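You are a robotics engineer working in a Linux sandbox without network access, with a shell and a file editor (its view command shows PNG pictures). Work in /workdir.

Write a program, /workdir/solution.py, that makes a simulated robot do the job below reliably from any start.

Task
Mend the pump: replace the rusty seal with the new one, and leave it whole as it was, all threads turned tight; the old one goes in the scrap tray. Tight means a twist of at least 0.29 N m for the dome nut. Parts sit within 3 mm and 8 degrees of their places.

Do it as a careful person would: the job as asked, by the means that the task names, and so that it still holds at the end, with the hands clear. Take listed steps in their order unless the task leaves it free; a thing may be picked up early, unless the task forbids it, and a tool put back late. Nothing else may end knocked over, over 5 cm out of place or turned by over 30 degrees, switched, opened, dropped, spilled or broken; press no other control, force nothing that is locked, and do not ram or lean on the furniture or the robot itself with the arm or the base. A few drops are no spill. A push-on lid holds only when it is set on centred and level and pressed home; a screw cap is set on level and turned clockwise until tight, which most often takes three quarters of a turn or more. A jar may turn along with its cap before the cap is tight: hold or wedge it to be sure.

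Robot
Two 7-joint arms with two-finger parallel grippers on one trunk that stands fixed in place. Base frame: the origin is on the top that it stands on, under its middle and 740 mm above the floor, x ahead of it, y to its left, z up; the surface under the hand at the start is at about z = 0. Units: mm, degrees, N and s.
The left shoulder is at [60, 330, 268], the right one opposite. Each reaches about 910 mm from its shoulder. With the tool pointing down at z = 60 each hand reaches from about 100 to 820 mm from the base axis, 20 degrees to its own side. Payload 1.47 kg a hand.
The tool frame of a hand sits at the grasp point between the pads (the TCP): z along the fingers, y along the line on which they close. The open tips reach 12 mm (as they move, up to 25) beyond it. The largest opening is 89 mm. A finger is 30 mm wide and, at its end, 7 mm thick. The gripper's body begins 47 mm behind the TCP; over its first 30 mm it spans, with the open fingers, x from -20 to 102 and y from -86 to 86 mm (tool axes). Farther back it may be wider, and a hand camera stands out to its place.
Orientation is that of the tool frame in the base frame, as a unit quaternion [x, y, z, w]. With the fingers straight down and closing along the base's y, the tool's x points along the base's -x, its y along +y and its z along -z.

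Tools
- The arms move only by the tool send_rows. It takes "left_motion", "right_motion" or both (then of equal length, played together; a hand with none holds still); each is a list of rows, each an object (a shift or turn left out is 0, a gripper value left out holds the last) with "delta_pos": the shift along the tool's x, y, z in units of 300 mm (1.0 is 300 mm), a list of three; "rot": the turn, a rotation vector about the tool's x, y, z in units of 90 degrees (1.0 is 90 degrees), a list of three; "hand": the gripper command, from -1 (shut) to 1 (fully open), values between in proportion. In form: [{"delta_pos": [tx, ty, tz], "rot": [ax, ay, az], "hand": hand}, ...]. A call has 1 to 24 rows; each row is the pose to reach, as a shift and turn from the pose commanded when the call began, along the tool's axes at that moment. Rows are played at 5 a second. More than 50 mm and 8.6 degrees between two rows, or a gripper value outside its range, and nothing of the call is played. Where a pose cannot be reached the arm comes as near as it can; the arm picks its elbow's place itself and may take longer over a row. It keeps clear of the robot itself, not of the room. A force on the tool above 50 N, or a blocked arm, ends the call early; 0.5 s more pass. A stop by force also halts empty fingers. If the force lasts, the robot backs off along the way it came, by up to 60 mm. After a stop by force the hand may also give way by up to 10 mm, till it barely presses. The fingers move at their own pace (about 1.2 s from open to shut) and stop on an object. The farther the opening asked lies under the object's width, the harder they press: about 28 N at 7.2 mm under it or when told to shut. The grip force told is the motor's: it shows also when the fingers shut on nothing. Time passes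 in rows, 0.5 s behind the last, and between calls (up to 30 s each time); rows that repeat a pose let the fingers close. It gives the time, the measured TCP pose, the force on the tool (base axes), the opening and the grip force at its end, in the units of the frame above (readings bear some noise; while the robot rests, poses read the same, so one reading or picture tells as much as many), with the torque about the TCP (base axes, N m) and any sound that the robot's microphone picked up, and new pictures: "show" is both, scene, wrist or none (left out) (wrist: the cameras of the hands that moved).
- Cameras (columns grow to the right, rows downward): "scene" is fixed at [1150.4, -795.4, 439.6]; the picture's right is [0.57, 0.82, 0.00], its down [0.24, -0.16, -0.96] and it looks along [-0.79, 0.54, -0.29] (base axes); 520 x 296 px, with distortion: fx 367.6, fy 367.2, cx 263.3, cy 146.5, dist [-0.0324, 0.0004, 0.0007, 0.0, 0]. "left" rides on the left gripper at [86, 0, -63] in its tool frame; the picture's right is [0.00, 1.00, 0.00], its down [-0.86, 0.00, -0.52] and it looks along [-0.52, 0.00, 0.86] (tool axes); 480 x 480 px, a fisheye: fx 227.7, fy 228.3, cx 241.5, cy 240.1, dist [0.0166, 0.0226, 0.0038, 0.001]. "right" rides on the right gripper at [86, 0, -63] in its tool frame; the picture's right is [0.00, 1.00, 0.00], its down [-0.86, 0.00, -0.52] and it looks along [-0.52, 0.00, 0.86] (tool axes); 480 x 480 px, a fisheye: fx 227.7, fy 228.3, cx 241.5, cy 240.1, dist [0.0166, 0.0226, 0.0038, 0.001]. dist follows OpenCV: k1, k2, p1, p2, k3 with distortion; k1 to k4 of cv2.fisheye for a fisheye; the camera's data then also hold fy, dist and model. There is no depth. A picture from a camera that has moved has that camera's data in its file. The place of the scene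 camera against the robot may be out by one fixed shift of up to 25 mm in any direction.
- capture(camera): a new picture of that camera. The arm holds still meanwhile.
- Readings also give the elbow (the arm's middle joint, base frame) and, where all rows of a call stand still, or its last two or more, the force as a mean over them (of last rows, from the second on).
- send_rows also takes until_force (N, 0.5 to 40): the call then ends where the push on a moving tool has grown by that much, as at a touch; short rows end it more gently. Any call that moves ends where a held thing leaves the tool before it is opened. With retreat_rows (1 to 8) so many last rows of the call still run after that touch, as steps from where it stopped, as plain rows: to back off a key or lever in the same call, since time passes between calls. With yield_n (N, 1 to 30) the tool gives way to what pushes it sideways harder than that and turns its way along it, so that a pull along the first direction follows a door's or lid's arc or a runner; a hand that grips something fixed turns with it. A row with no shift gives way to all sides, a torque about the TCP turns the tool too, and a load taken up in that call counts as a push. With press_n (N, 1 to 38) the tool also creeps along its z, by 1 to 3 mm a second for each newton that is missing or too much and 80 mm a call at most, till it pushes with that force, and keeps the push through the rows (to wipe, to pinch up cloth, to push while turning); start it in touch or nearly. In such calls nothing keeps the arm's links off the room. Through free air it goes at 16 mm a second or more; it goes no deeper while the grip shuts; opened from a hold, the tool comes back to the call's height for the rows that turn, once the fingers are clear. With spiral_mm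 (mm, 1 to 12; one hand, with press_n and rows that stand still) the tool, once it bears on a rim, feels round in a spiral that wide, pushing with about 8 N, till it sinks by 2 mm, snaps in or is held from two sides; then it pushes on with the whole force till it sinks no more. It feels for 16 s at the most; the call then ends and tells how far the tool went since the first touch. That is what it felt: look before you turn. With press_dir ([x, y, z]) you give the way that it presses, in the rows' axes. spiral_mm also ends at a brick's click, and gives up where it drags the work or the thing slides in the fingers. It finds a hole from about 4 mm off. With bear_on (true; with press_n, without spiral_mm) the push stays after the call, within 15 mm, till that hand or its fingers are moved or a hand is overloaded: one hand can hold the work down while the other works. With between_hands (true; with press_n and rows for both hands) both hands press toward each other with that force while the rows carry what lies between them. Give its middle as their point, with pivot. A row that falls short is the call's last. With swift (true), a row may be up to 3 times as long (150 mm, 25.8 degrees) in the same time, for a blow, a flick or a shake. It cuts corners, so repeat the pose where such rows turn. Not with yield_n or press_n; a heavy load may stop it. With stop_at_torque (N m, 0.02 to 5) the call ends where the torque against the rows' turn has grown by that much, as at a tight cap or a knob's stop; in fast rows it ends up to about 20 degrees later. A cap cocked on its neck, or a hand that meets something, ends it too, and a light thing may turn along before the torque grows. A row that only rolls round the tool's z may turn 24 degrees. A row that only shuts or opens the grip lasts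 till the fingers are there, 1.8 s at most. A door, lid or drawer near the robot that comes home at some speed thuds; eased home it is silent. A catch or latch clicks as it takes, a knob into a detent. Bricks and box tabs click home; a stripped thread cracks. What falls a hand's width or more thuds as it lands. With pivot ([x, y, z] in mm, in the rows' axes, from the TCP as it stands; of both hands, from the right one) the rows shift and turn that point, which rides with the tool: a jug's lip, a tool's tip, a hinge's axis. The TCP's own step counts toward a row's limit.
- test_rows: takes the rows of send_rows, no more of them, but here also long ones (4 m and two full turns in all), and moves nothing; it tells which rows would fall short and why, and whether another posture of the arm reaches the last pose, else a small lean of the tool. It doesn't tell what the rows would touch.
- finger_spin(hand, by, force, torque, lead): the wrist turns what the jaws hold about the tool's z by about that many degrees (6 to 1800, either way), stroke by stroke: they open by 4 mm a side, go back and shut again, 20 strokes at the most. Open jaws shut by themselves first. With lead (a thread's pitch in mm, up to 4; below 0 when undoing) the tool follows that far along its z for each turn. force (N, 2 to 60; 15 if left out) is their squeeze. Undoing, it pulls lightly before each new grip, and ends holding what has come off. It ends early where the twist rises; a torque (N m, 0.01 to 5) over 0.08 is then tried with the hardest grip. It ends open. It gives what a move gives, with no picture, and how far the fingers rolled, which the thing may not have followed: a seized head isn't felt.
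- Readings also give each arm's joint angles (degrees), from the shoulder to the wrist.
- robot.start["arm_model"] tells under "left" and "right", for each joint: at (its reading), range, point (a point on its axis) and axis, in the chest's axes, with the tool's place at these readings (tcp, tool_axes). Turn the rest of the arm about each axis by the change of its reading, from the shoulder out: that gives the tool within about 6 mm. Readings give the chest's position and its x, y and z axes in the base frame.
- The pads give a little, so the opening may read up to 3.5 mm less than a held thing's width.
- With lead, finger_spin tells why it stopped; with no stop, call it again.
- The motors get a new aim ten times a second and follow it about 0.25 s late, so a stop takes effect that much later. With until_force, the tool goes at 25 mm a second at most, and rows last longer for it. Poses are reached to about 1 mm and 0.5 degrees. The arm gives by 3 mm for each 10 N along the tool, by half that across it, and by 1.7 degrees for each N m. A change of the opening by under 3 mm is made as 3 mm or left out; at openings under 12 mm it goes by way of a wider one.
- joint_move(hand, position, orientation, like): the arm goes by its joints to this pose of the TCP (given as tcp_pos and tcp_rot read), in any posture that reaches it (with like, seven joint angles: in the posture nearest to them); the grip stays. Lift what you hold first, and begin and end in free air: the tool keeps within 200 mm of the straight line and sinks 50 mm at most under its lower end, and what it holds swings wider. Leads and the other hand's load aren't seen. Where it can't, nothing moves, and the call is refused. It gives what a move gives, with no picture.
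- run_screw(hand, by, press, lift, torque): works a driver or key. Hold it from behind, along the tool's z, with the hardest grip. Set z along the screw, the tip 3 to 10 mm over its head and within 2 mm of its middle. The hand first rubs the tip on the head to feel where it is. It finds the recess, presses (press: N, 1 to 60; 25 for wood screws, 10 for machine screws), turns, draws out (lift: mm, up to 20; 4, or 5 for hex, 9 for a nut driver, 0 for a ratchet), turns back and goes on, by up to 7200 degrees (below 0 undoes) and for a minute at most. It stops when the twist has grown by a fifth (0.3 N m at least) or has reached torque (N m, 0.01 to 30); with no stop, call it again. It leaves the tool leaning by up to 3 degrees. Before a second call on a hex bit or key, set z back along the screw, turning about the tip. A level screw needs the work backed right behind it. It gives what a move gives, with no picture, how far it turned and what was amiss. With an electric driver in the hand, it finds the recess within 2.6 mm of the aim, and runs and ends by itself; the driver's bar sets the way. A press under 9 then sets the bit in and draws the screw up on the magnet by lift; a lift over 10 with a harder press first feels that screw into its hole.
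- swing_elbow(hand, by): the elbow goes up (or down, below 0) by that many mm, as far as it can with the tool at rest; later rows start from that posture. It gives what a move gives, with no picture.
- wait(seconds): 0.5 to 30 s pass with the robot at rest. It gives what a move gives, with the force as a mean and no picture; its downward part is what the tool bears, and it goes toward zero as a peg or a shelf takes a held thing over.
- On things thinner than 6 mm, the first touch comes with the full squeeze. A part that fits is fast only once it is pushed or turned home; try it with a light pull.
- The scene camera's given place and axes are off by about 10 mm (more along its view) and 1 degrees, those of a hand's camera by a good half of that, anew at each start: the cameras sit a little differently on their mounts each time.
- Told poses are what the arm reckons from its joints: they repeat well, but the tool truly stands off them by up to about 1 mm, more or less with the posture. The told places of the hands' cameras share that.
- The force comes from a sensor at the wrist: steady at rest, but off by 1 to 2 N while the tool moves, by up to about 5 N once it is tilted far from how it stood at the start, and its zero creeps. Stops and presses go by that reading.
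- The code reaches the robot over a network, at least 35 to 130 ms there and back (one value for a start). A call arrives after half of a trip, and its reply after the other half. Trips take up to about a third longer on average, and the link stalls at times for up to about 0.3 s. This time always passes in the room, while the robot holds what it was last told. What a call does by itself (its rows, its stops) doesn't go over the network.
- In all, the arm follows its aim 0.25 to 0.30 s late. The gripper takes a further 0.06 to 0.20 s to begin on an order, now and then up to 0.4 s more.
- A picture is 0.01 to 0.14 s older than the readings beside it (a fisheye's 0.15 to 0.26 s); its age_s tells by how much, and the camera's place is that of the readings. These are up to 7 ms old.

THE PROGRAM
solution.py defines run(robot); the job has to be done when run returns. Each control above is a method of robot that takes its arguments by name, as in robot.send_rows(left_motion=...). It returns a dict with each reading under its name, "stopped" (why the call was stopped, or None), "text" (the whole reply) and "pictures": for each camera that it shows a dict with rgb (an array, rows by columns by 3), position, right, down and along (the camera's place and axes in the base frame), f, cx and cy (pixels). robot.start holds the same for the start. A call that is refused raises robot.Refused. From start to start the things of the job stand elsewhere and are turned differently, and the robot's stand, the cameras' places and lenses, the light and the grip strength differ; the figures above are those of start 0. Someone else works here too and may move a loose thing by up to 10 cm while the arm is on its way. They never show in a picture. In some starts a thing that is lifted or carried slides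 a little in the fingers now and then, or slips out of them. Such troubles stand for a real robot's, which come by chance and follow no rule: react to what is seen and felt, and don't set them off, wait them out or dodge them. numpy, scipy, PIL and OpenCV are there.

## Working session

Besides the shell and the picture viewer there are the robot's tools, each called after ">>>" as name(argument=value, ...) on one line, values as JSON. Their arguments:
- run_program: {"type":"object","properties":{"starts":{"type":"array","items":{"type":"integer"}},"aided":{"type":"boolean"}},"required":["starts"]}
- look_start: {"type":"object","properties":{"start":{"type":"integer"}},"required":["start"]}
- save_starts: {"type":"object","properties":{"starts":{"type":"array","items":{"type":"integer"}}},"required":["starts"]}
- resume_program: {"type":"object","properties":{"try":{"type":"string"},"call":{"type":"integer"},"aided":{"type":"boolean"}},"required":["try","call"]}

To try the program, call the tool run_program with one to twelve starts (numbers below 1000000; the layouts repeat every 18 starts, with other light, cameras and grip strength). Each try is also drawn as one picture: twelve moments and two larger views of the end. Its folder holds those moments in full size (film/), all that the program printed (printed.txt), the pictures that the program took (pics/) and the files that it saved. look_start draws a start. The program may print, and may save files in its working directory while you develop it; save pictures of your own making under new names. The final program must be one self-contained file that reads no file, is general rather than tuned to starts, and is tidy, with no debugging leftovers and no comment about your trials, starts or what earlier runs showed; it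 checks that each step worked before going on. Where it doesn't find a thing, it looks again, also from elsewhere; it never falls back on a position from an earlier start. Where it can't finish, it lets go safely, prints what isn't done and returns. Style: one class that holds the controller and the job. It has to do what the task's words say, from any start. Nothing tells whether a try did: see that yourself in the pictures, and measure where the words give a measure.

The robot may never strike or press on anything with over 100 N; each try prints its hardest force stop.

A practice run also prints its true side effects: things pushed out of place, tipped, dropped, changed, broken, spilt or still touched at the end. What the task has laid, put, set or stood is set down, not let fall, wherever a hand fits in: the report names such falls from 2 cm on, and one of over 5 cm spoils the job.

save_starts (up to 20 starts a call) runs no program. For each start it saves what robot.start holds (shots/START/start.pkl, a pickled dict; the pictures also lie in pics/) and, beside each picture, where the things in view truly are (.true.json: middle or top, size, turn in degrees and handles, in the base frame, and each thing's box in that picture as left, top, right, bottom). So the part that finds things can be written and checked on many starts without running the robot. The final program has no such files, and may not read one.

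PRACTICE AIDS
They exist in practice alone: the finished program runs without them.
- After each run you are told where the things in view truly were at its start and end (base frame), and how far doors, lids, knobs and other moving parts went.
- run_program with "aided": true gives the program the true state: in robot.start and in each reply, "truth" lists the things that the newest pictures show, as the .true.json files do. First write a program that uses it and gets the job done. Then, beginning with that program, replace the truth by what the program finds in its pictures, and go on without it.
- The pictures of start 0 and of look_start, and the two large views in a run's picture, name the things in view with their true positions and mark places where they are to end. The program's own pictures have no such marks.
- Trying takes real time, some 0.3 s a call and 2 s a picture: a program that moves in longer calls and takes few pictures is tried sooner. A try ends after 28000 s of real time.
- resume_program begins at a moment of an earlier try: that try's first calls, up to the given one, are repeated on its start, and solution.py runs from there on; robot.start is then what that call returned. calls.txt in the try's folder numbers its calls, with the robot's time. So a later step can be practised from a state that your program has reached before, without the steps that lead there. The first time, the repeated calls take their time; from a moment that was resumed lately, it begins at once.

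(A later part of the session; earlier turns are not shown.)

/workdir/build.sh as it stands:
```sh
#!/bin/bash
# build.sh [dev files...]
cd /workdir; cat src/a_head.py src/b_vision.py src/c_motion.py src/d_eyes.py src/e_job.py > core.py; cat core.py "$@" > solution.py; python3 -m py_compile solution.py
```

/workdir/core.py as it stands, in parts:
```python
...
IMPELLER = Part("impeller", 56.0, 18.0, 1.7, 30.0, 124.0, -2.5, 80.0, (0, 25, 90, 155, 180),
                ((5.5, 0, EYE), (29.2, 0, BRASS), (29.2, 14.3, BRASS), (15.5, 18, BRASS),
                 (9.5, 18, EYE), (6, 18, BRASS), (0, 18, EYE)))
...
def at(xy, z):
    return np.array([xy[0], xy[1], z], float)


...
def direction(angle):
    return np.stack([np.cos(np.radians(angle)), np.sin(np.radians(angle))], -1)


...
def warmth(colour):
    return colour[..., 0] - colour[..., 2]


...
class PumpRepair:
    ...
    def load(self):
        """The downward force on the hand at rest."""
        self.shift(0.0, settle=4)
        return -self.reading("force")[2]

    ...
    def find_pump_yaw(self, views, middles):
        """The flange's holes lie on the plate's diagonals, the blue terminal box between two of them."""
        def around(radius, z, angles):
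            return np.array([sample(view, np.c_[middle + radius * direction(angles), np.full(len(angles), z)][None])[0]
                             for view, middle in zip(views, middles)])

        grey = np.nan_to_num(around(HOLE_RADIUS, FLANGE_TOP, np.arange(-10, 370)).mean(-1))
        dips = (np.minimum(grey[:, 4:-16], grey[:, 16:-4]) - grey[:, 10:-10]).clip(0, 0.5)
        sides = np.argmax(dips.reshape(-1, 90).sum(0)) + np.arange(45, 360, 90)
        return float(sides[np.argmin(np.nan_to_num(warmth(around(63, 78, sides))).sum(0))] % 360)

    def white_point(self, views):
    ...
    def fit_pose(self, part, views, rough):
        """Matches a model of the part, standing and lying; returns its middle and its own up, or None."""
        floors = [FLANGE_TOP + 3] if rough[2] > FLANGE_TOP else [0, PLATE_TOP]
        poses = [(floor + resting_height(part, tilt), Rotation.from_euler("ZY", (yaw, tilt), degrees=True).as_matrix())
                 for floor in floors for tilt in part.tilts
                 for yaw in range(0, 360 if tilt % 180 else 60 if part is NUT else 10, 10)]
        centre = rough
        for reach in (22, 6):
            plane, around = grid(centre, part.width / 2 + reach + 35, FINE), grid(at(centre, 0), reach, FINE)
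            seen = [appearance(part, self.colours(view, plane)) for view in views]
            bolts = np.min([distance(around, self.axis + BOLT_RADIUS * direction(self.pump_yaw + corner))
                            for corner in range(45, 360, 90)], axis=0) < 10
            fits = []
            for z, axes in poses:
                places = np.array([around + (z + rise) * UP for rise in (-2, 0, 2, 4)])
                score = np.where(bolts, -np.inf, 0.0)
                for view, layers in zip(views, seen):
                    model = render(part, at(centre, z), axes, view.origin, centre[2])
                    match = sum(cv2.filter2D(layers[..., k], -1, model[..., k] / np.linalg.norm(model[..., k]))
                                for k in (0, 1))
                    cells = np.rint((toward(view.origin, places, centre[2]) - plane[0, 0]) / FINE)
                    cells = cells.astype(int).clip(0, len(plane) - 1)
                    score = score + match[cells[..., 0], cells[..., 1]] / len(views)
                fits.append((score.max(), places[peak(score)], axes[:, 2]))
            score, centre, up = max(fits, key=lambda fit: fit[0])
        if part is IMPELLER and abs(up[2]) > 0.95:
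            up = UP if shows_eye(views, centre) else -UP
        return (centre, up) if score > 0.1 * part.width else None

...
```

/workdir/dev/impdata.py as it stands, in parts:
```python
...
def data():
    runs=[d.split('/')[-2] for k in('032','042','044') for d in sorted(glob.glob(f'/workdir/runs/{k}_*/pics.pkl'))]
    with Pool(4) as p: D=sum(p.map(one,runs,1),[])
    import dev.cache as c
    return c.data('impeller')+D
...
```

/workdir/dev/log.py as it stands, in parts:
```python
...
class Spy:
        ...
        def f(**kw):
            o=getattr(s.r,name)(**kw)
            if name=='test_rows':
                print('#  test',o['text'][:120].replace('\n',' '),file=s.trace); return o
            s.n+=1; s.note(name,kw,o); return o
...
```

```bash
cd /workdir && head -c 29000 src/e_job.py
```

```text
    # ---------------------------------------------------------------- loose parts

    def grip(self, part, squarely=True):
        width = self.jaws(0)
        if not (part.width - 3 if squarely else 13) < width < part.width + (3.7 if squarely else 7):
            self.jaws(part.opening)
            if width < 10:
                self.doubts.append(self.lies_at.get(part, self.axis))
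            raise Setback(f"the jaws shut to {width:.0f} mm, not on the {part.name}")
        self.holding = part

    def reach_for(self, part, centre, yaw, lean=0.0, squarely=True):
        """Lowers the open fingers beside a loose part and shuts them just above what it stands on."""
        along = tool_axes(yaw, lean)[:, 2]
        bottom = max(centre[2] - part.height / 2, 0)
        goal = centre + along * ((tips_at(centre, bottom + 1, lean)[2] - centre[2]) / along[2] - tip_reach(part.width))
        growth = -along[2] * (tip_reach(part.width) - tip_reach(part.opening))
        above = goal + 12 * UP
        entry = above + along * max(self.safe_height(centre) - above[2], 40) / along[2]
        self.misses.append((centre[:2], yaw))
        if not self.travel(entry[:2], yaw, entry[2], part.opening):
            raise Setback(f"the arm does not reach the {part.name}")
        self.jaws(part.opening)
        if lean:
            self.move(entry, lean=lean)
        if self.move(above, speed=40, until_force=8):
            self.move(above, speed=20, until_force=5)
        self.touch(max(goal[2] - growth - 16, goal[2] - growth - bottom - 4))
        level = self.pos[2] + growth + 0.9
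        if level - goal[2] > part.height - 5:
            raise Setback(f"the fingers came down on something at the {part.name}")
        self.home_in(at(goal, level))
        unladen = self.load()
        self.grip(part, squarely)
        self.upright_lean = lean
        if not squarely:
            self.shift(15 * UP, speed=25)
            if self.load() - unladen > part.weight + 0.8:
                self.shift(-15 * UP, speed=25)
                self.jaws(part.opening)
                raise Setback(f"something else came up with the {part.name}")
        self.doubts, self.misses = [], []

    def set_down(self, xy, yaw, floor=0.0):
        """Stands what is held at xy, feeling for the floor, and lets go of it."""
        part, lean = self.holding, self.upright_lean
        goal = tips_at(xy, floor, lean) - tool_axes(yaw, lean)[:, 2] * tip_reach(self.width)
        self.travel(goal[:2], yaw)
        if lean:
            self.move(lean=lean)
        self.move(goal + 28 * UP, speed=60)
        if not self.touch(goal[2] - 8):
            raise Setback(f"found nothing to set the {part.name} on")
        self.shift(0.7 * UP)
        self.jaws(max(self.width + 14, part.width + 8))
        self.lies_at[part] = xy
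        self.shift(35 * UP, speed=60)

    def park(self):
        """Sets what is held down in a clear place."""
        part = self.holding
        centre = at(self.free_spot(part), part.height / 2)
        # leaning straight away from the shoulder brings the wrist down, leaning sideways the elbow
        turns = (-50, -40, -30, 30, 40, 50) if self.upright_lean > 0 else range(-100, 101, 10)
        self.set_down(centre[:2], self.best_grasp(part, centre, UP, turns, [self.upright_lean]).yaw)

    def park_lying(self, up):
        """Sets down a part that lay on its side with this up, turned so that it can be tipped over next."""
        centre = at(self.free_spot(self.holding), self.holding.height / 2)
        handy = self.best_grasp(self.holding, centre, UP, range(-120, 121, 10), [BACK_LEAN]).yaw
        middle = self.middle_yaw(centre)
        self.set_down(centre[:2], middle + np.clip(wrap(self.yaw + handy - heading(up) - 180 - middle), -150, 150))

    def tipping_grasp(self, part, centre, up):
        """A grasp that leans back, with the top of a lying part toward the camera; None if there is no room."""
        turns = [wrap(heading(up) + 180 - self.middle_yaw(centre))] if up[2] > -0.5 else range(-150, 151, 10)
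        grasp = self.best_grasp(part, centre, up, turns, [BACK_LEAN])
        return grasp if grasp.cost < 45 and abs(turns[0]) < 160 else None

    def move_to_clear_place(self, part, centre, up):
        """Where it can, the hand tips a fallen part toward upright on the way; returns the part's new up."""
        tipping = self.tipping_grasp(part, centre, up) if up[2] < 0.5 else None
        place, yaw, lean, _ = tipping or self.best_grasp(part, centre, up)
        self.reach_for(part, place, yaw, lean, squarely=False)
        if tipping:
            self.upright_lean = 62.0 if part is IMPELLER and up[2] < -0.5 else 50.0
        if tipping or abs(up[2]) > 0.5:
            self.park()
        else:
            self.park_lying(up)
        return tool_axes(self.yaw, self.lean) @ tool_axes(yaw, lean).T @ up

    def stand_ready(self, part):
        """Sees to it that the part stands upright where the right hand has room; returns its middle."""
        expected = UP
        for _ in range(7):
            centre, up = self.locate(part)
            # the impeller on its rim looks alike from both sides; the rusty seal may go either way up
            if (part is IMPELLER and abs(up[2]) < 0.5 and up @ expected < -0.5) or (part is OLD_SEAL and up[2] < -0.5):
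                up = -up
            if up[2] > 0.95 and self.hand == "right" and self.height_at(centre, self.room(part)) > 0:
                return at(centre, self.height_at(centre) + part.height / 2)
            expected = self.move_to_clear_place(part, centre, up)
        raise Setback(f"could not stand the {part.name} in a clear place")

    def take(self, part):
        """Ends with the part in the right hand, centred by grips from several sides."""
        centre = self.stand_ready(part)
        yaw = self.easy_yaw(centre)
        first, *others = (60, -60, 0) if part is NUT else (45, -45)
        self.reach_for(part, centre, yaw + first)
        grasp = self.pos
        for turn in others:
            self.jaws(part.width + 12)
            self.move(yaw=yaw + turn, turn=15)
            self.home_in(grasp)
            self.grip(part)

    # ---------------------------------------------------------------- at the shaft

    def over_pump(self, opening=None, yaw=None):
        self.use("right")
        if not self.travel(self.axis, self.easy_yaw(self.axis) if yaw is None else yaw, opening=opening):
            raise Setback("the arm does not reach the pump")

    def feel_height(self, part, press=0.0, gap=17.0):
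        """How far the part's top stands above its right height; far below 0 if it is not there.

        It is felt with a fingertip on each side of the shaft, the nut with the fingers shut."""
        gap = 0.0 if part is NUT else gap
        self.over_pump(gap)
        self.jaws(gap)
        self.home_in(at(self.axis, 195))
        right = part.seat + part.height + tip_reach(gap)
        if self.touch(right - 7) and press:
            self.push(press)
        proud = self.pos[2] - right
        self.relax()
        self.move(at(self.axis, 200), speed=60)
        return proud - self.as_found.get(part.seat, 0.0)

    def close_on_shaft(self, part, proud=0.0):
        """Grips a part on the shaft by two of its flats."""
        self.over_pump(part.opening, self.easy_yaw(self.axis, self.pump_yaw + 90, part.facet))
        self.jaws(part.opening)
        level = part.seat + proud + part.bite + tip_reach(part.width)
        self.home_in(at(self.axis, 195))
        if self.touch(level, force=6):
            raise Setback(f"the fingers met something above the {part.name}")
        self.home_in(at(self.axis, level))
        self.grip(part)
        self.upright_lean = 0.0
        self.relax()
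        self.find_flats(part)

    def regrip(self, part, yaw):
        level = self.pos[2]
        self.jaws(part.width + 11)
        self.move(at(self.axis, level), yaw)
        self.grip(part)
        self.relax()

    def find_flats(self, part):
        """Turns the grip till the jaws lie on two flats, going by their opening."""
        way, corners = 1, part.width / np.cos(np.radians(part.facet / 2))
        for _ in range(5):
            width = self.width
            if width < part.width + 0.45:
                return
            off = part.facet / 2 - np.degrees(np.arccos(min((width + 0.1) / corners, 1.0)))
            self.regrip(part, self.yaw + way * off)
            if self.width > width - 0.2:
                way = -way

    def feel_axis(self):
        """Each grip on the nut draws the hand onto a line through the shaft; they cross on its axis."""
        yaw, lines, offsets = self.yaw, [], []
        for turn in (60, -60, 0):
            self.regrip(NUT, yaw + turn)
            lines.append(direction(yaw + turn + 90))
            offsets.append(lines[-1] @ self.pos[:2])
        self.axis = np.linalg.lstsq(lines, offsets, rcond=None)[0]

    def wring(self, way):
        """Turns the gripped nut a little (way 1: undoing); returns the twists that it met."""
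        twists = []
        for _ in range(8):
            self.give(yaw=self.yaw + 2 * way)
            twists.append(-way * self.twist)
        return twists

    def roll(self, way):
        """Turns on briskly after the fingers have begun to slip; each corner takes the nut a little further."""
        self.move(yaw=self.yaw + 114 * way, turn=12)

    def spin(self, by, **options):
        self.now = self.robot.finger_spin(hand=self.hand, by=by, force=30, lead=np.sign(by) * PITCH, **options)
        self.resync()
        self.holding = NUT if abs(self.width - NUT.width) < 3 else None
        if not self.now["stopped"]:
            self.home_in(at(self.axis, self.pos[2]))
            return False
        return True

    def unscrew(self, proud):
        self.close_on_shaft(NUT, proud)
        self.feel_axis()
        for _ in range(5):
            if self.wring(1)[-1] < 0.17 and self.width < NUT.width + 0.8:
                break
            self.roll(1)
            self.regrip(NUT, self.easy_yaw(self.axis, self.yaw - 7, NUT.facet))
            self.find_flats(NUT)
        else:
            raise Setback("the dome nut will not come loose")
        if not any(self.spin(-720) for _ in range(5)) or "come off" not in self.now["text"] or not self.holding:
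            raise Setback("the dome nut did not come off in the fingers")

    def tighten(self):
        """Turns the seated nut on in slow strokes; returns a twist that it has been felt to hold."""
        self.close_on_shaft(NUT)
        flats, twists = self.yaw, []
        for _ in range(4):
            self.regrip(NUT, self.easy_yaw(self.axis, flats - 3, NUT.facet) + NUT.facet)
            self.find_flats(NUT)
            flats = self.yaw
            twists += self.wring(-1)
            if sorted(twists)[-2] > FIRM:
                break
            self.roll(-1)
        return max(twists)

    def draw_off(self, part, proud):
        """Pulls a pressed-on part straight up off the shaft."""
        self.close_on_shaft(part, proud)
        clear = self.pos[2] + KEY_TOP - part.seat - proud + 3
        for _ in range(70):
            pull = -self.reading("force")[2]
            if self.pos[2] > clear and pull < 5:
                break
            if pull > 41:
                raise Setback(f"the {part.name} sits too fast")
            self.give(1.5 if pull < 30 else 1.0)
        self.move(at(self.pos, 200), speed=30)

    def thread_on(self, part, yaw=None):
        """Lowers a held ring over the stud, feeling round for it if it lands on top."""
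        self.over_pump(yaw=yaw)
        hang = tip_reach(part.width) + 0.9
        for offset in [(0, 0), *(r * direction(a) for r in (1.3, 2.6) for a in (0, 180, 60, 240, 120, 300))]:
            self.home_in(at(self.axis + offset, STUD_TOP + hang + 9))
            self.touch(KEY_TOP + hang - 4)
            if self.pos[2] - hang < STUD_TOP - 3:
                return hang
        raise Setback(f"the {part.name} does not go over the stud")

    def seek_key(self, last_yaw):
        """Turns the impeller under a light push till its flats take hold of the shaft's."""
        while self.yaw < last_yaw:
            self.give(np.clip(0.35 * (self.reading("force")[2] - 5.5), -1.5, 1.5), self.yaw + 2.5)
            if self.twist < -0.25:
                self.give(yaw=self.yaw - 3.5 + 1.7 * self.twist)
                return
        raise Setback("the impeller did not find its key")

    def start_thread(self):
        """Sets the held nut on the stud and turns it till a light pull shows that it has caught."""
        self.over_pump(yaw=self.easy_yaw(self.axis) + 90)
        self.home_in(at(self.axis, 190))
        self.touch(168)
        self.give(-1.0)
        for _ in range(6):
            self.move(yaw=self.yaw - 30, turn=15)
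            self.give(np.clip(0.35 * (self.reading("force")[2] - 4), -1.5, 1.5))
        self.relax()
        pull = max(-self.give(1.0)[2] for _ in range(3))
        self.relax()
        if pull < 3:
            raise Setback("the nut did not catch the thread")

    def release_on_shaft(self):
        part = self.holding
        self.relax()
        self.jaws(part.opening)
        self.lies_at.pop(part, None)
        self.move(at(self.axis, 200), speed=60)

    # ---------------------------------------------------------------- the job

    def take_off(self, part):
        """Ends with the part off the shaft, and the rusty seal in the tray."""
        proud = self.feel_height(part)
        self.as_found.setdefault(part.seat, proud if abs(proud) < 2 else 0.0)
        if proud > ABSENT:
            if part is NUT:
                self.unscrew(proud)
            else:
                self.draw_off(part, proud)
        elif part is OLD_SEAL:
            self.take(part)
        else:
            self.stand_ready(part)
            return
        if part is OLD_SEAL:
            self.scrap()
        else:
            self.park()
        if self.feel_height(part) > ABSENT:
            raise Setback(f"the {part.name} is still on the shaft")

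    def look_at_tray(self):
        """Returns two views of the tray, which is sought over the whole bench if it has gone."""
        for _ in range(2):
            if self.tray is not None:
                xy, yaw = self.tray.middle, self.easy_yaw(self.tray.middle)
                views = [self.look_from(xy + 30 * direction(yaw + turn), yaw + turn, 170) for turn in (-30, 30)]
                self.tray = self.find_tray(views)
                if self.tray is not None:
                    return views
            self.tray = self.find_tray(self.look_over_bench())
        raise Setback("the scrap tray is not in sight")

    def scrap(self):
        self.look_at_tray()
        xy, _, sides = self.tray
        self.set_down(xy, self.easy_yaw(xy, sides, 90), TRAY_FLOOR)
        views = self.look_at_tray()
        seal = self.spot(OLD_SEAL, views, near=xy)
        if seal is None or self.height_at(seal, self.beyond(self.tray)) > -12:
            raise Setback("the rusty seal is not in the tray")

    def press_on(self, part):
        """Fits the new seal or the impeller; what the grip cannot push home, the fingertips do."""
        if self.feel_height(part) < ABSENT:
            self.take(part)
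            first = self.easy_yaw(self.axis) - (90 if part is IMPELLER else 0)
            hang = self.thread_on(part, first)
            if part is IMPELLER:
                self.seek_key(first + 200)
            self.push(28, lowest=part.seat + hang + 0.3)
            self.release_on_shaft()
        proud = self.feel_height(part, 25)
        for press in (31, 37):
            if proud > 0.8:
                # the closer together the fingertips are, the harder they can push
                proud = self.feel_height(part, press, gap=12.0 if part is IMPELLER else 16.0)
        if abs(proud) <= 1.2:
            return
        if proud > 0:
            self.draw_off(part, proud)
        raise Setback(f"the {part.name} stood {proud:.1f} mm off its seat")

    def screw_on(self, part):
        proud = self.feel_height(part)
        if proud < ABSENT:
            self.take(part)
            self.start_thread()
        else:
            self.close_on_shaft(part, proud)
        for _ in range(5):
            if self.spin(720, torque=FIRM):
                break
        self.jaws(part.opening)
        proud = self.feel_height(part)
        if proud > 1.5:
            self.unscrew(proud)
        if abs(proud) > 1.5:
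            raise Setback(f"the nut stood {proud:.1f} mm off its seat")
        twist = self.tighten()
        self.release_on_shaft()
        if twist < TIGHT:
            raise Setback(f"the nut holds only {twist:.2f} N m")

    def let_go(self):
        """Frees the hand after a setback: what is loose is parked, what is fast stays where it is."""
        self.resync()
        if self.holding:
            if distance(self.pos, self.axis) < 10 and self.pos[2] < 195:
                self.relax()
                if self.move(at(self.pos, 200), speed=10, until_force=6):
                    self.release_on_shaft()
            if self.holding:
                self.park()
        elif self.width > 5 and self.reading("gripper_force") > 15:
            self.jaws(self.width + 12)
        self.travel(self.pos[:2])

    def persist(self, step, *parts):
        """Tries a step several times; True once it has worked."""
        for attempt in range(ATTEMPTS):
            try:
                if attempt:
                    self.let_go()
                step(*parts)
                return True
            except (Setback, self.robot.Refused) as trouble:
                print(f"Setback: {trouble}")
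        return False

    def run(self):
        steps = [("find the pump", self.get_bearings),
                 ("take off the dome nut", self.take_off, NUT),
                 ("take off the impeller", self.take_off, IMPELLER),
                 ("scrap the rusty seal", self.take_off, OLD_SEAL),
                 ("fit the new seal", self.press_on, NEW_SEAL),
                 ("fit the impeller", self.press_on, IMPELLER),
                 ("screw the dome nut tight", self.screw_on, NUT)]
        while steps and self.persist(*steps[0][1:]):
            steps.pop(0)
        if not self.persist(self.let_go):
            self.jaws(WIDE_OPEN)
        self.persist(self.rest)
        print("Not done: " + ", ".join(step[0] for step in steps) if steps else "The pump is mended.")


def run(robot):
    PumpRepair(robot).run()
```

```bash
cd /workdir && cat dev/u7.py; echo ------; cat dev/alldata.py; echo ------; cat dev/scen.py; echo -----; cat dev/log.py; echo ----; cat dev/off.py; ls dev runs old
```

```text
from dev.off import *
K=pickle.load(open('dev/yaws.pkl','rb'))
for R in (62,64,66):
  for mode in ('all','facing'):
    M=[]
    for r,(views,middles,y) in K:
        sides=(y-45)%90+45+np.arange(0,360,90); sides=np.roll(sides,-int(np.argmin(abs(wrap(sides-45)))))
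        def around(radius,z,angles): return np.array([sample(v,np.c_[m+radius*direction(angles),np.full(len(angles),z)][None])[0] for v,m in zip(views,middles)])
        w=np.mean([np.nan_to_num(warmth(around(R,78,sides+d))) for d in(-10,0,10)],0)
        if mode=='all': s=w.mean(0)
        else:
            k=np.argmax([direction(sides)@(v.origin[:2]-m) for v,m in zip(views,middles)],0); s=w[k,range(4)]
        M.append(s[1:].min()-s[0])
    print(R,mode,np.round(np.sort(M)[:8],2).tolist(),np.round(np.median(M),2))
------
from dev.off import *
import os,glob
from multiprocessing import Pool
def one(r):
    f=f'/workdir/dev/all_{r}.pkl'
    if os.path.exists(f): return pickle.load(open(f,'rb'))
    out=[]
    try:
        a=setup(r); P=a.P; i=1+sum(p['tag']=='get_bearings' for p in P)
        while i<len(P)-1 and len(out)<16:
            p,q=P[i],P[i+1]; h=list(p['pictures'])[0]; name=p['tag'][7:]
            if p['tag'].startswith('locate') and name!='impeller' and q['tag']==p['tag'] and p['now'][h+'_tcp_pos'][2]<215:
                t,u=T(p).get(name),T(q).get(name); V=a.V([i,i+1]); xy=np.array(p['now'][h+'_tcp_pos'][:2]); part=PARTS[name]
                rough=a.spot(part,V,near=xy)
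                if rough is not None and distance(rough,xy)<30:
                    res=[]
                    for tilts in ((0,),part.tilts[1:]):
                        b=Scored.fit(a,part._replace(tilts=tilts),part,V,rough); res.append(b)
                    out.append((r,p['n'],name,t and t['tilt'],res))
                i+=2
            else: i+=1
    except Exception as e: print(r,repr(e))
    pickle.dump(out,open(f,'wb')); return out
import inspect,textwrap
src=textwrap.dedent(inspect.getsource(PumpRepair.fit_pose)).replace('def fit_pose(self, part,','def fit(self, limited, part,').replace('part.tilts','limited.tilts')
src=src[:src.index('    if part is IMPELLER')]+'    return round(float(score),2),round(float(up[2]),2)\n'
ns={}; exec(src,globals(),ns)
class Scored: fit=staticmethod(ns['fit'])
if __name__=='__main__':
    runs=[d.split('/')[-2] for k in('032','042','044','045') for d in sorted(glob.glob(f'/workdir/runs/{k}_*/pics.pkl'))]
    with Pool(2) as p: D=sum(p.map(one,runs,1),[])
    for name in('dome nut','new seal','rusty seal'):
        print(name)
        for d in sorted([d for d in D if d[2]==name],key=lambda d:abs(d[4][0][0]/d[4][1][0]-1))[:14]: print('  ',d[0],d[1],'true',d[3],d[4],'%.2f'%(d[4][0][0]/d[4][1][0]))
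        print('  n',sum(d[2]==name for d in D))
------


ATTEMPTS=5
class Restored(Logged):
    def restore(s,run):
        P=pickle.load(open(f'/workdir/runs/{run}/pics.pkl','rb'))
        keep=s.robot.start; st=dict(keep); st['pictures']=P[0]['pictures']; s.robot.start=st
        V=lambda ps:[make_view(p['pictures']['right'],*s.camera.get('right',())) for p in ps]
        s.hand='right'; s.look_round_pump=lambda:V(P[1:5]); s.look_over_bench=lambda:V([p for p in P[5:8] if p['tag']=='get_bearings'])
        s.get_bearings(); del s.look_round_pump,s.look_over_bench; s.robot.start=keep
        s.robot.pics=[P[0]]+[p for p in P[1:8] if p['tag']=='get_bearings']
    def drop(s,part,xy,z=0.,yaw=None,lean=0.):
        try: s.travel(xy,yaw,z)
        except Setback: s.say('REAL SLIP',s.pos); return
        if lean: s.move(lean=lean)
        s.say('DROP',part.name,s.pos); s.shift(0.,opening=part.width+10,settle=3); s.holding=None; s.lies_at[part]=s.pos[:2]
        s.robot.wait(seconds=2)
-----


import pickle, traceback, time
np.set_printoptions(precision=1,suppress=True,linewidth=200)
class Spy:
    def __init__(s,robot): s.r=robot; s.start=robot.start; s.Refused=robot.Refused; s.pics=[]; s.truth={}; s.n=0; s.tag=''; s.trace=open('trace.txt','w'); s.emin=999; s.zmin=999; s.note('start',{},robot.start)
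    def note(s,name,kw,o):
        for t in o.get('truth') or []: s.truth[t['name'] if 'centre' in t else t['name']+' top']=t
        if o.get('pictures'): s.pics.append(dict(n=s.n,tag=s.tag,pictures=o['pictures'],truth=o.get('truth'),now=s.__dict__.get('now')))
        if 't' in o:
            s.now={k:v for k,v in o.items() if k not in('pictures','truth','text')}
            h='left' if 'left_motion' in kw or kw.get('hand')=='left' else 'right'
            x=[l for l in o['text'].split('\n') if not l.startswith(('left_','right_','chest','right joints','left joints','t:','stops so','hardest')) and 'changed by as much' not in l and 'grew by the amount' not in l and not (name=='swing_elbow' and 'out of reach' in l)]
            R=Rotation.from_quat(o[h+'_tcp_rot']).as_matrix()
            yaw=heading(R[:,1])-90
            e=o[h+'_elbow']; s.emin=min(s.emin,(e[0]+e[1])*.707); s.zmin=min(s.zmin,e[2]); s.jmax=max(s.__dict__.get('jmax',0),abs(o[h+'_joint angles'][2]))
            print(s.n,o['t'],name[:6],h[0],o[h+'_tcp_pos'],'y%.0f'%(yaw%360),'F',o[h+'_force'],'Tz',o[h+'_ft_torque'][2],'w',o[h+'_gripper_width'],'e%.0f/%.0f'%((e[0]+e[1])*.707,e[2]),'J%.0f/%.0f/%.0f'%tuple(o[h+'_joint angles'][:3]),'l%.0f'%np.degrees(np.arcsin(np.clip(R[2,0],-1,1))),'U' if o['stopped'] else '',*x,file=s.trace)
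            if x and name not in('start','finger_spin'): print('   !',s.n,*[l[:110] for l in x])
    def __getattr__(s,name):
        def f(**kw):
            o=getattr(s.r,name)(**kw)
            if name=='test_rows':
                print('#  test',o['text'][:120].replace('\n',' '),file=s.trace); return o
            s.n+=1; s.note(name,kw,o); return o
        return f
class Logged(PumpRepair):
    def T(s,name):
        t=s.robot.truth.get(name)
        return (t['centre'],t['yaw'],t['tilt']) if t else ''
    def say(s,*a,loud=True):
        if loud: print(s.robot.n,'t%.0f'%s.now['t'],*a)
        print('#',*a,file=s.robot.trace)
    def persist(s,step,*parts):
        s.say('STEP',step.__name__,*[p.name for p in parts],loud=False); s.robot.tag=step.__name__
        return super().persist(step,*parts)
    def get_bearings(s):
        super().get_bearings(); s.say('axis',s.axis,'yaw %.1f'%s.pump_yaw,s.T('coolant pump'),'seal',s.lies_at.get(NEW_SEAL),'tray',s.tray and s.tray.middle)
    def locate(s,part):
        s.robot.tag='locate '+part.name
        c,up=super().locate(part); s.say("locate",part.name,s.hand,c,up,s.T(part.name),loud=up[2]<0.95 or s.hand=='left'); return c,up
    def feel_height(s,part,press=0.,**k):
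        p=super().feel_height(part,press,**k); s.say('proud',part.name,'%.1f'%p,press,loud=p>-6 and abs(p)>0.8); return p
    def wring(s,way):
        t=super().wring(way); s.say('wring',way,np.round(t,2).tolist(),s.width,loud=way>0); return t
    def tighten(s):
        n=s.robot.n; t=super().tighten(); s.say('tighten',t,'calls',s.robot.n-n,'yaw %.0f'%s.yaw); return t
    def feel_axis(s):
        super().feel_axis(); s.say('axis',s.axis,loud=False)
    def set_down(s,xy,yaw,floor=0.):
        s.say('set_down',s.holding.name,xy,'%.0f'%yaw,s.upright_lean,loud=s.upright_lean!=0); super().set_down(xy,yaw,floor)
    def reach_for(s,part,centre,yaw,lean=0.,squarely=True):
        s.say('reach',part.name,centre,'%.0f'%yaw,lean,loud=lean!=0); super().reach_for(part,centre,yaw,lean,squarely); s.say('w',s.width,s.pos,loud=False)
    def main(s): s.run()
def run(robot):
    spy=Spy(robot); a=globals().get('Scenario',Logged)(spy)
    try: a.main()
    except Exception: print(traceback.format_exc())
    finally:
        print('elbow min %.0f z %.0f'%(spy.emin,spy.zmin),'J3 %.0f'%spy.jmax,'t',spy.now['t'],'calls',spy.n,'cpu %.0f'%time.process_time())
        with open('pics.pkl','wb') as f: pickle.dump(spy.pics,f)
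        spy.trace.close()
----
import pickle,time,re,sys,glob
from core import *
from dev.zoom import sheet
np.set_printoptions(precision=1,suppress=True,linewidth=200)
PARTS={x.name:x for x in(NUT,IMPELLER,NEW_SEAL,OLD_SEAL)}
START=pickle.load(open('/workdir/shots/0/start.pkl','rb'))
def T(p): return {t['name']:t for t in p['truth'] or [] if 'centre' in t}
class Fake:
    def __init__(s,st): s.start=st
class Off(PumpRepair):
    def use(s,h): s.hand=h
    def reachable(s,*a): return True
    def V(s,ps):
        ps=[s.P[p] if isinstance(p,int) else p for p in ps]
        return [make_view(q,*s.camera.get(h,())) for p in ps for h,q in p['pictures'].items()]
    def look_round_pump(s): return s.V([p for p in s.P[1:] if s.hand in p['pictures']][:4])
    def look_over_bench(s): return s.V([p for p in s.P[5:8] if p['tag']=='get_bearings'])
def setup(run):
    P=pickle.load(open(f'/workdir/runs/{run}/pics.pkl','rb')); st=dict(START); st['pictures']=P[0]['pictures']; a=Off(Fake(st)); a.P=P; a.get_bearings()
    if any('left' in p['pictures'] for p in P[1:]): a.hand='left'; a.calibrate(); a.hand='right'
    return a
def crop(view,pt,size=50,sc=4,text=''):
    u,v=project(view,np.array(pt,float))
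    im=cv2.getRectSubPix(view.picture['rgb'],(2*size,2*size),(float(u),float(v)))
    im=cv2.resize(im,None,fx=sc,fy=sc,interpolation=cv2.INTER_CUBIC); cv2.putText(im,text,(3,14),0,.5,(255,255,0),1); return im
def grey(x,sc=2): return cv2.resize(np.uint8(np.clip(np.nan_to_num(x,nan=.15),0,1)*255),None,fx=sc,fy=sc,interpolation=cv2.INTER_NEAREST)
def rgb(c,sc=2): return cv2.resize(np.uint8(np.clip(np.nan_to_num(np.exp(c)),0,255)),None,fx=sc,fy=sc,interpolation=cv2.INTER_NEAREST)
dev:
aid1.py
all_032_start19.pkl
all_032_start21.pkl
all_032_start24.pkl
all_032_start26.pkl
all_032_start27.pkl
all_032_start29.pkl
all_032_start30.pkl
all_032_start33.pkl
all_032_start34.pkl
all_032_start35.pkl
all_042_start36.pkl
all_042_start37.pkl
all_042_start38.pkl
all_042_start40.pkl
all_042_start41.pkl
all_042_start43.pkl
all_042_start44.pkl
all_042_start45.pkl
all_042_start46.pkl
all_042_start48.pkl
all_042_start49.pkl
all_042_start50.pkl
all_044_start39.pkl
all_044_start56.pkl
all_044_start59.pkl
all_044_start64.pkl
all_045_start39.pkl
all_045_start64.pkl
alldata.py
base.py
box0.py
cache.py
cache_018_start0.pkl
cache_018_start2.pkl
cache_018_start7.pkl
cache_019_start0.pkl
cache_025_start7.pkl
cache_026_start10.pkl
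cache_026_start12.pkl
cache_026_start13.pkl
cache_026_start14.pkl
cache_026_start4.pkl
cache_026_start5.pkl
cache_029_start4.pkl
cal0.py
col0.py
col1.py
data.py
e1.py
e10.py
e11.py
e12.py
e13.py
e2.py
e3.py
e4.py
e5.py
e6.py
e7.py
e8.py
e9.py
ed.py
fit2.py
imp_032_start19.pkl
imp_032_start21.pkl
imp_032_start24.pkl
imp_032_start26.pkl
imp_032_start27.pkl
imp_032_start29.pkl
imp_032_start30.pkl
imp_032_start33.pkl
imp_032_start34.pkl
imp_032_start35.pkl
imp_042_start36.pkl
imp_042_start37.pkl
imp_042_start38.pkl
imp_042_start40.pkl
imp_042_start41.pkl
imp_042_start43.pkl
imp_042_start44.pkl
imp_042_start45.pkl
imp_042_start46.pkl
imp_042_start48.pkl
imp_042_start49.pkl
imp_042_start50.pkl
imp_044_start39.pkl
imp_044_start56.pkl
imp_044_start59.pkl
imp_044_start64.pkl
impdata.py
log.py
map0.py
map_032_start19.pkl
map_032_start21.pkl
map_032_start24.pkl
map_032_start26.pkl
map_032_start27.pkl
map_032_start29.pkl
map_032_start30.pkl
map_032_start33.pkl
map_032_start34.pkl
map_032_start35.pkl
map_042_start36.pkl
map_042_start37.pkl
map_042_start38.pkl
map_042_start40.pkl
map_042_start41.pkl
map_042_start43.pkl
map_042_start44.pkl
map_042_start45.pkl
map_042_start46.pkl
map_042_start48.pkl
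map_042_start49.pkl
map_042_start50.pkl
map_044_start39.pkl
map_044_start56.pkl
map_044_start59.pkl
map_044_start64.pkl
map_045_start39.pkl
map_045_start64.pkl
mounts.pkl
nutdata.py
off.py
p1.py
p2.py
s1.py
s2.py
s3.py
s4.py
s5.py
s6.py
s7.py
scen.py
t1.py
t2.py
t3.py
t4.py
t5.py
t6.py
t7.py
t8.py
tr.py
u1.py
u2.py
u3.py
u4.py
u5.py
u6.py
u7.py
x1.py
yaws.pkl
zoom.py

old:
a_head.py
b_vision.py
c_motion.py
e_job.py
solution_run042_logged.py
solution_run043.py
src_run043

runs:
002_start0
003_start0
004_start0
005_start0
006_start0
007_start0
008_start0
009_start0
010_start0
011_start0
012_start1
013_start0
014_start0
015_start2
015_start4
016_start0
016_start1
016_start10
016_start12
016_start3
016_start5
016_start6
016_start7
017_start0
018_start0
018_start2
018_start7
019_start0
020_start2
021_start7
022_start7
023_start7
024_start7
025_start7
026_start10
026_start12
026_start13
026_start14
026_start4
026_start5
027_start4
028_start4
029_start4
030_start4
031_start4
032_start19
032_start21
032_start24
032_start26
032_start27
032_start29
032_start30
032_start33
032_start34
032_start35
033_start19
034_start24
035_start21
036_start21
037_start21
038_start21
039_start21
040_start10
041_start10
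042_start36
042_start37
042_start38
042_start40
042_start41
042_start43
042_start44
042_start45
042_start46
042_start48
042_start49
042_start50
043_start39
043_start42
043_start47
043_start51
043_start52
043_start53
043_start54
043_start56
043_start59
043_start63
043_start64
043_start67
044_start39
044_start56
044_start59
044_start64
045_start39
045_start64
```

```bash
cd /workdir && python3 - <<'E'
from dev.ed import *
sub('d_eyes','''        return float(sides[np.argmin(np.nan_to_num(warmth(around(63, 78, sides))).sum(0))] % 360)
''','''        warm = np.mean([np.nan_to_num(warmth(around(64, 78, sides + aside))) for aside in (-10, 0, 10)], 0)
        facing = np.argmax([direction(sides) @ (view.origin[:2] - middle) for view, middle in zip(views, middles)], 0)
        return float(sides[np.argmin(warm[facing, range(4)])] % 360)
''')
E
./build.sh; python3 - <<'E'
import pickle,glob
D=sum([pickle.load(open(f,'rb')) for f in sorted(glob.glob('/workdir/dev/all_*.pkl'))],[])
for name in('dome nut','new seal','rusty seal'):
    print(name)
    for d in sorted([d for d in D if d[2]==name],key=lambda d:d[4][0][0]/d[4][1][0])[:16]: print('  ',d[0],d[1],'true',d[3],d[4],'%.2f'%(d[4][0][0]/d[4][1][0]))
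E
cat dev/s7.py dev/s6.py; awk 'length>120' core.py
```

```text
dome nut
   044_start59 80 true 90 [(1.92, 1.0), (3.89, 0.0)] 0.49
   042_start37 568 true None [(1.9, 1.0), (3.48, 0.0)] 0.55
   042_start37 538 true None [(1.78, 1.0), (3.19, 0.0)] 0.56
   032_start29 127 true None [(2.03, 1.0), (3.46, -0.34)] 0.59
   045_start39 578 true 0 [(2.84, 1.0), (2.84, -0.34)] 1.00
   042_start36 734 true None [(3.01, 1.0), (2.68, 0.0)] 1.12
   044_start39 469 true 0 [(5.21, 1.0), (3.7, -0.34)] 1.41
   045_start64 429 true 0 [(3.91, 1.0), (2.73, -0.34)] 1.43
   032_start30 83 true None [(3.91, 1.0), (2.71, 0.0)] 1.44
   044_start56 560 true 0 [(3.74, 1.0), (2.5, -0.34)] 1.50
   045_start39 650 true 0 [(2.37, 1.0), (1.58, 0.0)] 1.50
   044_start59 112 true 0 [(4.08, 1.0), (2.71, -0.34)] 1.51
   042_start38 518 true None [(4.48, 1.0), (2.95, 0.0)] 1.52
   042_start46 478 true None [(4.02, 1.0), (2.6, -0.34)] 1.55
   042_start48 588 true None [(5.09, 1.0), (3.29, 0.0)] 1.55
   032_start26 430 true None [(3.69, 1.0), (2.38, 0.0)] 1.55
new seal
   042_start36 281 true None [(2.33, 1.0), (6.37, 0.0)] 0.37
   044_start39 236 true 37 [(6.72, 1.0), (13.25, 0.87)] 0.51
   042_start50 221 true None [(6.93, 1.0), (13.21, 0.87)] 0.52
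   042_start48 377 true None [(7.6, 1.0), (13.34, 0.87)] 0.57
   032_start30 254 true None [(7.15, 1.0), (12.52, 0.87)] 0.57
   042_start43 253 true None [(6.95, 1.0), (11.9, 0.87)] 0.58
   042_start36 323 true None [(4.64, 1.0), (6.45, -1.0)] 0.72
   042_start49 352 true None [(5.14, 1.0), (4.97, -1.0)] 1.03
   042_start49 381 true None [(5.88, 1.0), (4.82, -1.0)] 1.22
   045_start64 233 true 0 [(12.59, 1.0), (8.68, 0.87)] 1.45
   042_start40 213 true None [(12.22, 1.0), (8.29, 0.87)] 1.47
   042_start49 228 true None [(12.96, 1.0), (8.37, 0.87)] 1.55
   042_start46 273 true None [(11.81, 1.0), (7.62, 0.87)] 1.55
   042_start49 277 true None [(13.03, 1.0), (8.05, 0.87)] 1.62
   032_start29 337 true None [(13.62, 1.0), (8.12, 0.87)] 1.68
   042_start36 248 true None [(11.91, 1.0), (6.69, 0.87)] 1.78
rusty seal
   042_start45 231 true None [(4.32, 1.0), (9.18, 0.0)] 0.47
   042_start45 202 true None [(2.13, 1.0), (4.3, 0.0)] 0.50
   042_start45 182 true None [(2.24, 1.0), (3.78, 0.0)] 0.59
   042_start37 254 true None [(7.23, 1.0), (10.43, -1.0)] 0.69
   032_start29 285 true None [(7.18, 1.0), (9.76, -1.0)] 0.74
   032_start29 260 true None [(8.65, 1.0), (11.52, -1.0)] 0.75
   042_start37 229 true None [(6.71, 1.0), (6.56, -1.0)] 1.02
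   042_start41 249 true None [(15.15, 1.0), (7.95, 0.87)] 1.91
   042_start45 323 true None [(11.69, 1.0), (6.13, 0.87)] 1.91
   042_start45 451 true None [(11.39, 1.0), (5.9, 0.87)] 1.93
   042_start41 216 true None [(13.86, 1.0), (7.17, -1.0)] 1.93
   042_start45 386 true None [(12.94, 1.0), (6.55, -1.0)] 1.98
   042_start41 191 true None [(11.92, 1.0), (6.0, 0.87)] 1.99
   042_start45 286 true None [(13.33, 1.0), (6.7, 0.87)] 1.99
   042_start48 301 true None [(13.24, 1.0), (6.61, -1.0)] 2.00
   042_start48 255 true None [(12.44, 1.0), (6.18, 0.87)] 2.01
class Scenario(Logged):
    def gauge(s,*t):
        s.robot.capture(camera='right'); s.say(*t,'nut',s.T('dome nut')[1],'imp',s.T('impeller')[1]); return s.T('dome nut')[1]
    def roll(s,way):
        super().roll(way); s.gauge('rolled')
    def main(s):
        s.hand='right'; s.axis=np.array([389.3,-247.5]); s.pump_yaw=45.; s.relief=np.zeros(s.bench.shape[:2],np.float32)
        s.gauge('begin')
        s.tighten(); s.release_on_shaft(); n=s.gauge('tight')
        s.unscrew(0.); s.say(s.now['stopped'],s.pos,s.width)
class Scenario(Logged):
    def main(s):
        s.hand='right'; s.axis=np.array([389.5,-247.6]); s.pump_yaw=45.; s.relief=np.zeros(s.bench.shape[:2],np.float32)
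        s.close_on_shaft(NUT); s.feel_axis()
        for k in range(3):
            s.find_flats(NUT); t=[];w=[]
            for _ in range(20):
                s.give(yaw=s.yaw+0.6); t.append(round(-s.twist,2)); w.append(s.width)
            s.say('undo',t,w)
            s.regrip(NUT,s.yaw-12)
```

```bash
cd /workdir && cat dev/impdata.py dev/u3.py; cat dev/s5.py dev/s4.py
```

```text
from dev.off import *
import os,glob
from multiprocessing import Pool
def one(r):
    f=f'/workdir/dev/imp_{r}.pkl'
    if os.path.exists(f): return pickle.load(open(f,'rb'))
    out=[]
    try:
        a=setup(r); P=a.P; i=7
        while i<len(P)-1 and len(out)<14:
            p,q=P[i],P[i+1]; h=list(p['pictures'])[0]
            if p['tag']=='locate impeller' and q['tag']==p['tag'] and p['now'][h+'_tcp_pos'][2]<215:
                t,u=T(p).get('impeller'),T(q).get('impeller'); V=a.V([i,i+1]); xy=np.array(p['now'][h+'_tcp_pos'][:2])
                if not p['truth']:
                    rough=a.spot(IMPELLER,V,near=xy)
                    fit=rough is not None and a.fit_pose(IMPELLER,V,rough)
                    t=u=dict(centre=list(fit[0]),tilt=round(np.degrees(np.arccos(fit[1][2]))),yaw=0,guess=1) if fit else None
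                if t and u and t['centre']==u['centre'] and np.linalg.norm(xy-t['centre'][:2])<32: out.append((r,i,a,V,t))
                i+=2
            else: i+=1
        a.P=a.first_survey=a.robot=a.now=None
    except Exception as e: print(r,repr(e)); out=[]
    pickle.dump(out,open(f,'wb')); return out
def data():
    runs=[d.split('/')[-2] for k in('032','042','044') for d in sorted(glob.glob(f'/workdir/runs/{k}_*/pics.pkl'))]
    with Pool(4) as p: D=sum(p.map(one,runs,1),[])
    import dev.cache as c
    return c.data('impeller')+D
if __name__=='__main__':
    for r,i,a,V,t in data(): print(r,i,np.round(t['centre']),t['tilt'],t.get('guess',''))
from dev.impdata import *
D=[d for d in data() if d[4]['tilt'] in(0,180)]
def prep(d):
    r,i,a,V,t=d; c=np.array(t['centre'],float); c[2]=9; pl=grid(c,70,FINE)
    return c,pl,[appearance(IMPELLER,a.colours(v,pl)) for v in V]
Pp=[prep(d) for d in D]
def score(part,d,pp,tilt):
    c,plane,seen=pp; V=d[3]; axes=Rotation.from_euler('ZY',[0,tilt],degrees=True).as_matrix()
    around=grid(at(c,0),4,FINE); places=np.array([around+(9+rise)*UP for rise in(-2,0,2,4)]); s=0
    for view,layers in zip(V,seen):
        model=render(part,c,axes,view.origin,c[2])
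        match=sum(cv2.filter2D(layers[...,k],-1,model[...,k]/np.linalg.norm(model[...,k])) for k in(0,1))
        cells=np.rint((toward(view.origin,places,c[2])-plane[0,0])/FINE).astype(int); s=s+match[cells[...,0],cells[...,1]]/2
    return s.max(),places[peak(s)]
def ev(top,tint,inner=15.5,R=29.2,hub=9.5,verbose=False):
    H=((tint,-0.9),(tint,-0.9))
    part=IMPELLER._replace(outline=((5.5,0,H),(R,0,BRASS),(R,top,BRASS),(inner,18,BRASS),(hub,18,H),(6,18,BRASS),(0,18,H)))
    M=[];S=[];Z=[]
    for d,pp in zip(D,Pp):
        t=d[4]['tilt']; g,p=score(part,d,pp,t); b,_=score(part,d,pp,180-t); M.append(g-b); S.append(g); Z.append(p[2])
        if verbose: print(d[0],d[1],t,'%.1f %.1f'%(g,b),p)
    M=np.array(M); up=np.array([d[4]['tilt']==0 for d in D])
    print(top,tint,inner,R,hub,'score %.1f'%np.mean(S),'z %.1f'%np.mean(Z),'upright margin',np.sort(M[up])[:5],'%.1f'%np.median(M[up]),'flipped',np.sort(M[~up]),flush=True)
if __name__=='__main__':
    for top in(12,14,15,16):
        for tint in(0.8,0.4,0.1): ev(top,tint)
    for d in D:
        r,i,a,V,t=d; pts=grid(at(t['centre'],17),28,1.0); rad=distance(pts,np.array(t['centre'][:2],float))
        print(r[4:],t['tilt'],np.array([np.nanmedian(g[(rad>10.5)&(rad<14.5)])-np.nanmedian(g[(rad>18)&(rad<25)]) for g in[sample(v,pts)[...,1] for v in V]]),end='; ')
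class Scenario(Restored):
    def main(s):
        s.restore('032_start19'); s.axis=np.array([389.1,-247.5])
        s.hand='right'
        def st(t): s.say(t,s.pos,s.reading('elbow'),s.reading('joint angles'))
        st('begin')
        for xy,dy,z in (((369,-454),-95,0),((369,-454),-5,0),((600,-346),-95,0),((600,-346),-5,0),((303,53),10,0),((382,-458),-50,0),(s.axis,135,230),(s.axis,45,280),(s.axis,-135,280),((510,-644),-50,0),(s.axis,-50,0),((680,-426),40,0),((184,56),-50,0),(s.axis,40,0)):
            xy=np.array(xy,float); s.travel(xy,s.middle_yaw(xy)+dy,z); st('at')
class Scenario(Restored):
    def main(s):
        s.restore('026_start4'); s.lies_at[NUT]=np.array([600.,-517.]); s.lies_at[IMPELLER]=np.array([697.,-446.]); s.axis=np.array([318.1,-176.3])
        s.hand='left'; s.use('right')
        for part,drops in ((NEW_SEAL,((100,65),(150,65))),(NUT,((100,60),(80,30))),(IMPELLER,((170,65),))):
            for z,lean in drops:
                c=s.stand_ready(part); _,yaw,_,_=s.best_grasp(part,c,leans=[BACK_LEAN]); s.reach_for(part,c,yaw,BACK_LEAN,squarely=False)
                xy=np.array([640.,-560.]) if part is NEW_SEAL else s.free_spot(part); s.drop(part,xy,z,s.middle_yaw(xy)-35,lean)
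                if not s.persist(s.stand_ready,part): return
```

```bash
cd /workdir && python3 - <<'E'
from dev.ed import *
sub('d_eyes','''            score, centre, up = max(fits, key=lambda fit: fit[0])
''','''            # in case of doubt, a part stands upright
            score, centre, up = max(fits, key=lambda fit: fit[0] * (1.15 if fit[2][2] > 0.99 else 1.0))
''')
E
./build.sh; cat > dev/u8.py <<'E'
from dev.impdata import *
for r,i,a,V,t in data():
    if t['tilt']==0 and t.get('guess'): continue
    c=np.array(t['centre'],float); f=a.fit_pose(IMPELLER,V,at(c,9))
    print(r,i,t['tilt'],t.get('guess',''),f and round(np.degrees(np.arccos(f[1][2]))),f and f[0]-c,flush=True)
E
time PYTHONPATH=. python3 dev/u8.py 2>&1 | tail -50
```

```text
Traceback (most recent call last):
  File "/workdir/dev/u8.py", line 1, in <module>
    from dev.impdata import *
  File "/workdir/dev/impdata.py", line 1, in <module>
    from dev.off import *
  File "/workdir/dev/off.py", line 2, in <module>
    from core import *
  File "/workdir/core.py", line 11, in <module>
    import cv2
ModuleNotFoundError: No module named 'cv2'
real	0m0.052s
user	0m0.043s
sys	0m0.010s
```

```bash
cd /workdir && echo $PYTHONPATH; time python3 -m dev.u8 2>&1 | tail -60
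```

```text
018_start0 19 0  0 [ 1.   0.5 -2. ]
018_start2 25 0  0 [-0.5 -0.5 -2. ]
018_start7 15 0  0 [-0.5 -0.5 -2. ]
029_start4 7 0  0 [ 0.  0. -2.]
029_start4 9 90  90 [0.5 0.  0.2]
029_start4 25 90  90 [ 1.5  5.  -1.8]
029_start4 27 0  0 [ 0.5  0.  -2. ]
029_start4 29 0  0 [ 0.5  0.  -2. ]
029_start4 17 180  180 [-2.5  1.5 -2. ]
026_start4 15 0  0 [ 0.  0. -2.]
026_start13 15 0  0 [ 0.  -1.5  0. ]
026_start5 19 0  0 [-1.   0.5 -2. ]
026_start10 19 0  0 [-1.5 -0.5 -2. ]
026_start14 19 0  0 [ 0.5  0.  -2. ]
044_start39 17 0  0 [ 0.5  0.  -2. ]
044_start56 27 0  0 [ 0.5  0.  -2. ]
044_start56 29 0  0 [ 0.5  0.  -2. ]
044_start59 25 0  0 [-0.5  0.  -2. ]
044_start59 27 0  0 [-0.5  0.5 -2. ]
044_start64 19 0  0 [-1.  -1.5  2. ]
044_start64 21 90  90 [0.  3.  4.2]
044_start64 23 180  180 [-2. -1.  2.]
044_start64 25 90  90 [-1.  -1.5  4.2]
044_start64 27 0  0 [-0.5 -1.   2. ]
044_start64 29 90  90 [0.5 3.  4.2]
044_start64 31 180  180 [-1.5 -1.   2. ]
044_start64 33 90  90 [-1.5 -1.5  4.2]
044_start64 35 0  0 [-0.5 -1.5  2. ]
044_start64 37 90  90 [0.5 2.5 4.2]
044_start64 39 180  180 [-1. -1.  4.]
044_start64 41 90  90 [-1.5 -1.5  4.2]
044_start64 43 0  0 [-1.5 -1.   0. ]
044_start64 45 90  90 [0.  3.5 4.2]
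real	5m51.570s
user	5m47.789s
sys	0m2.269s
```

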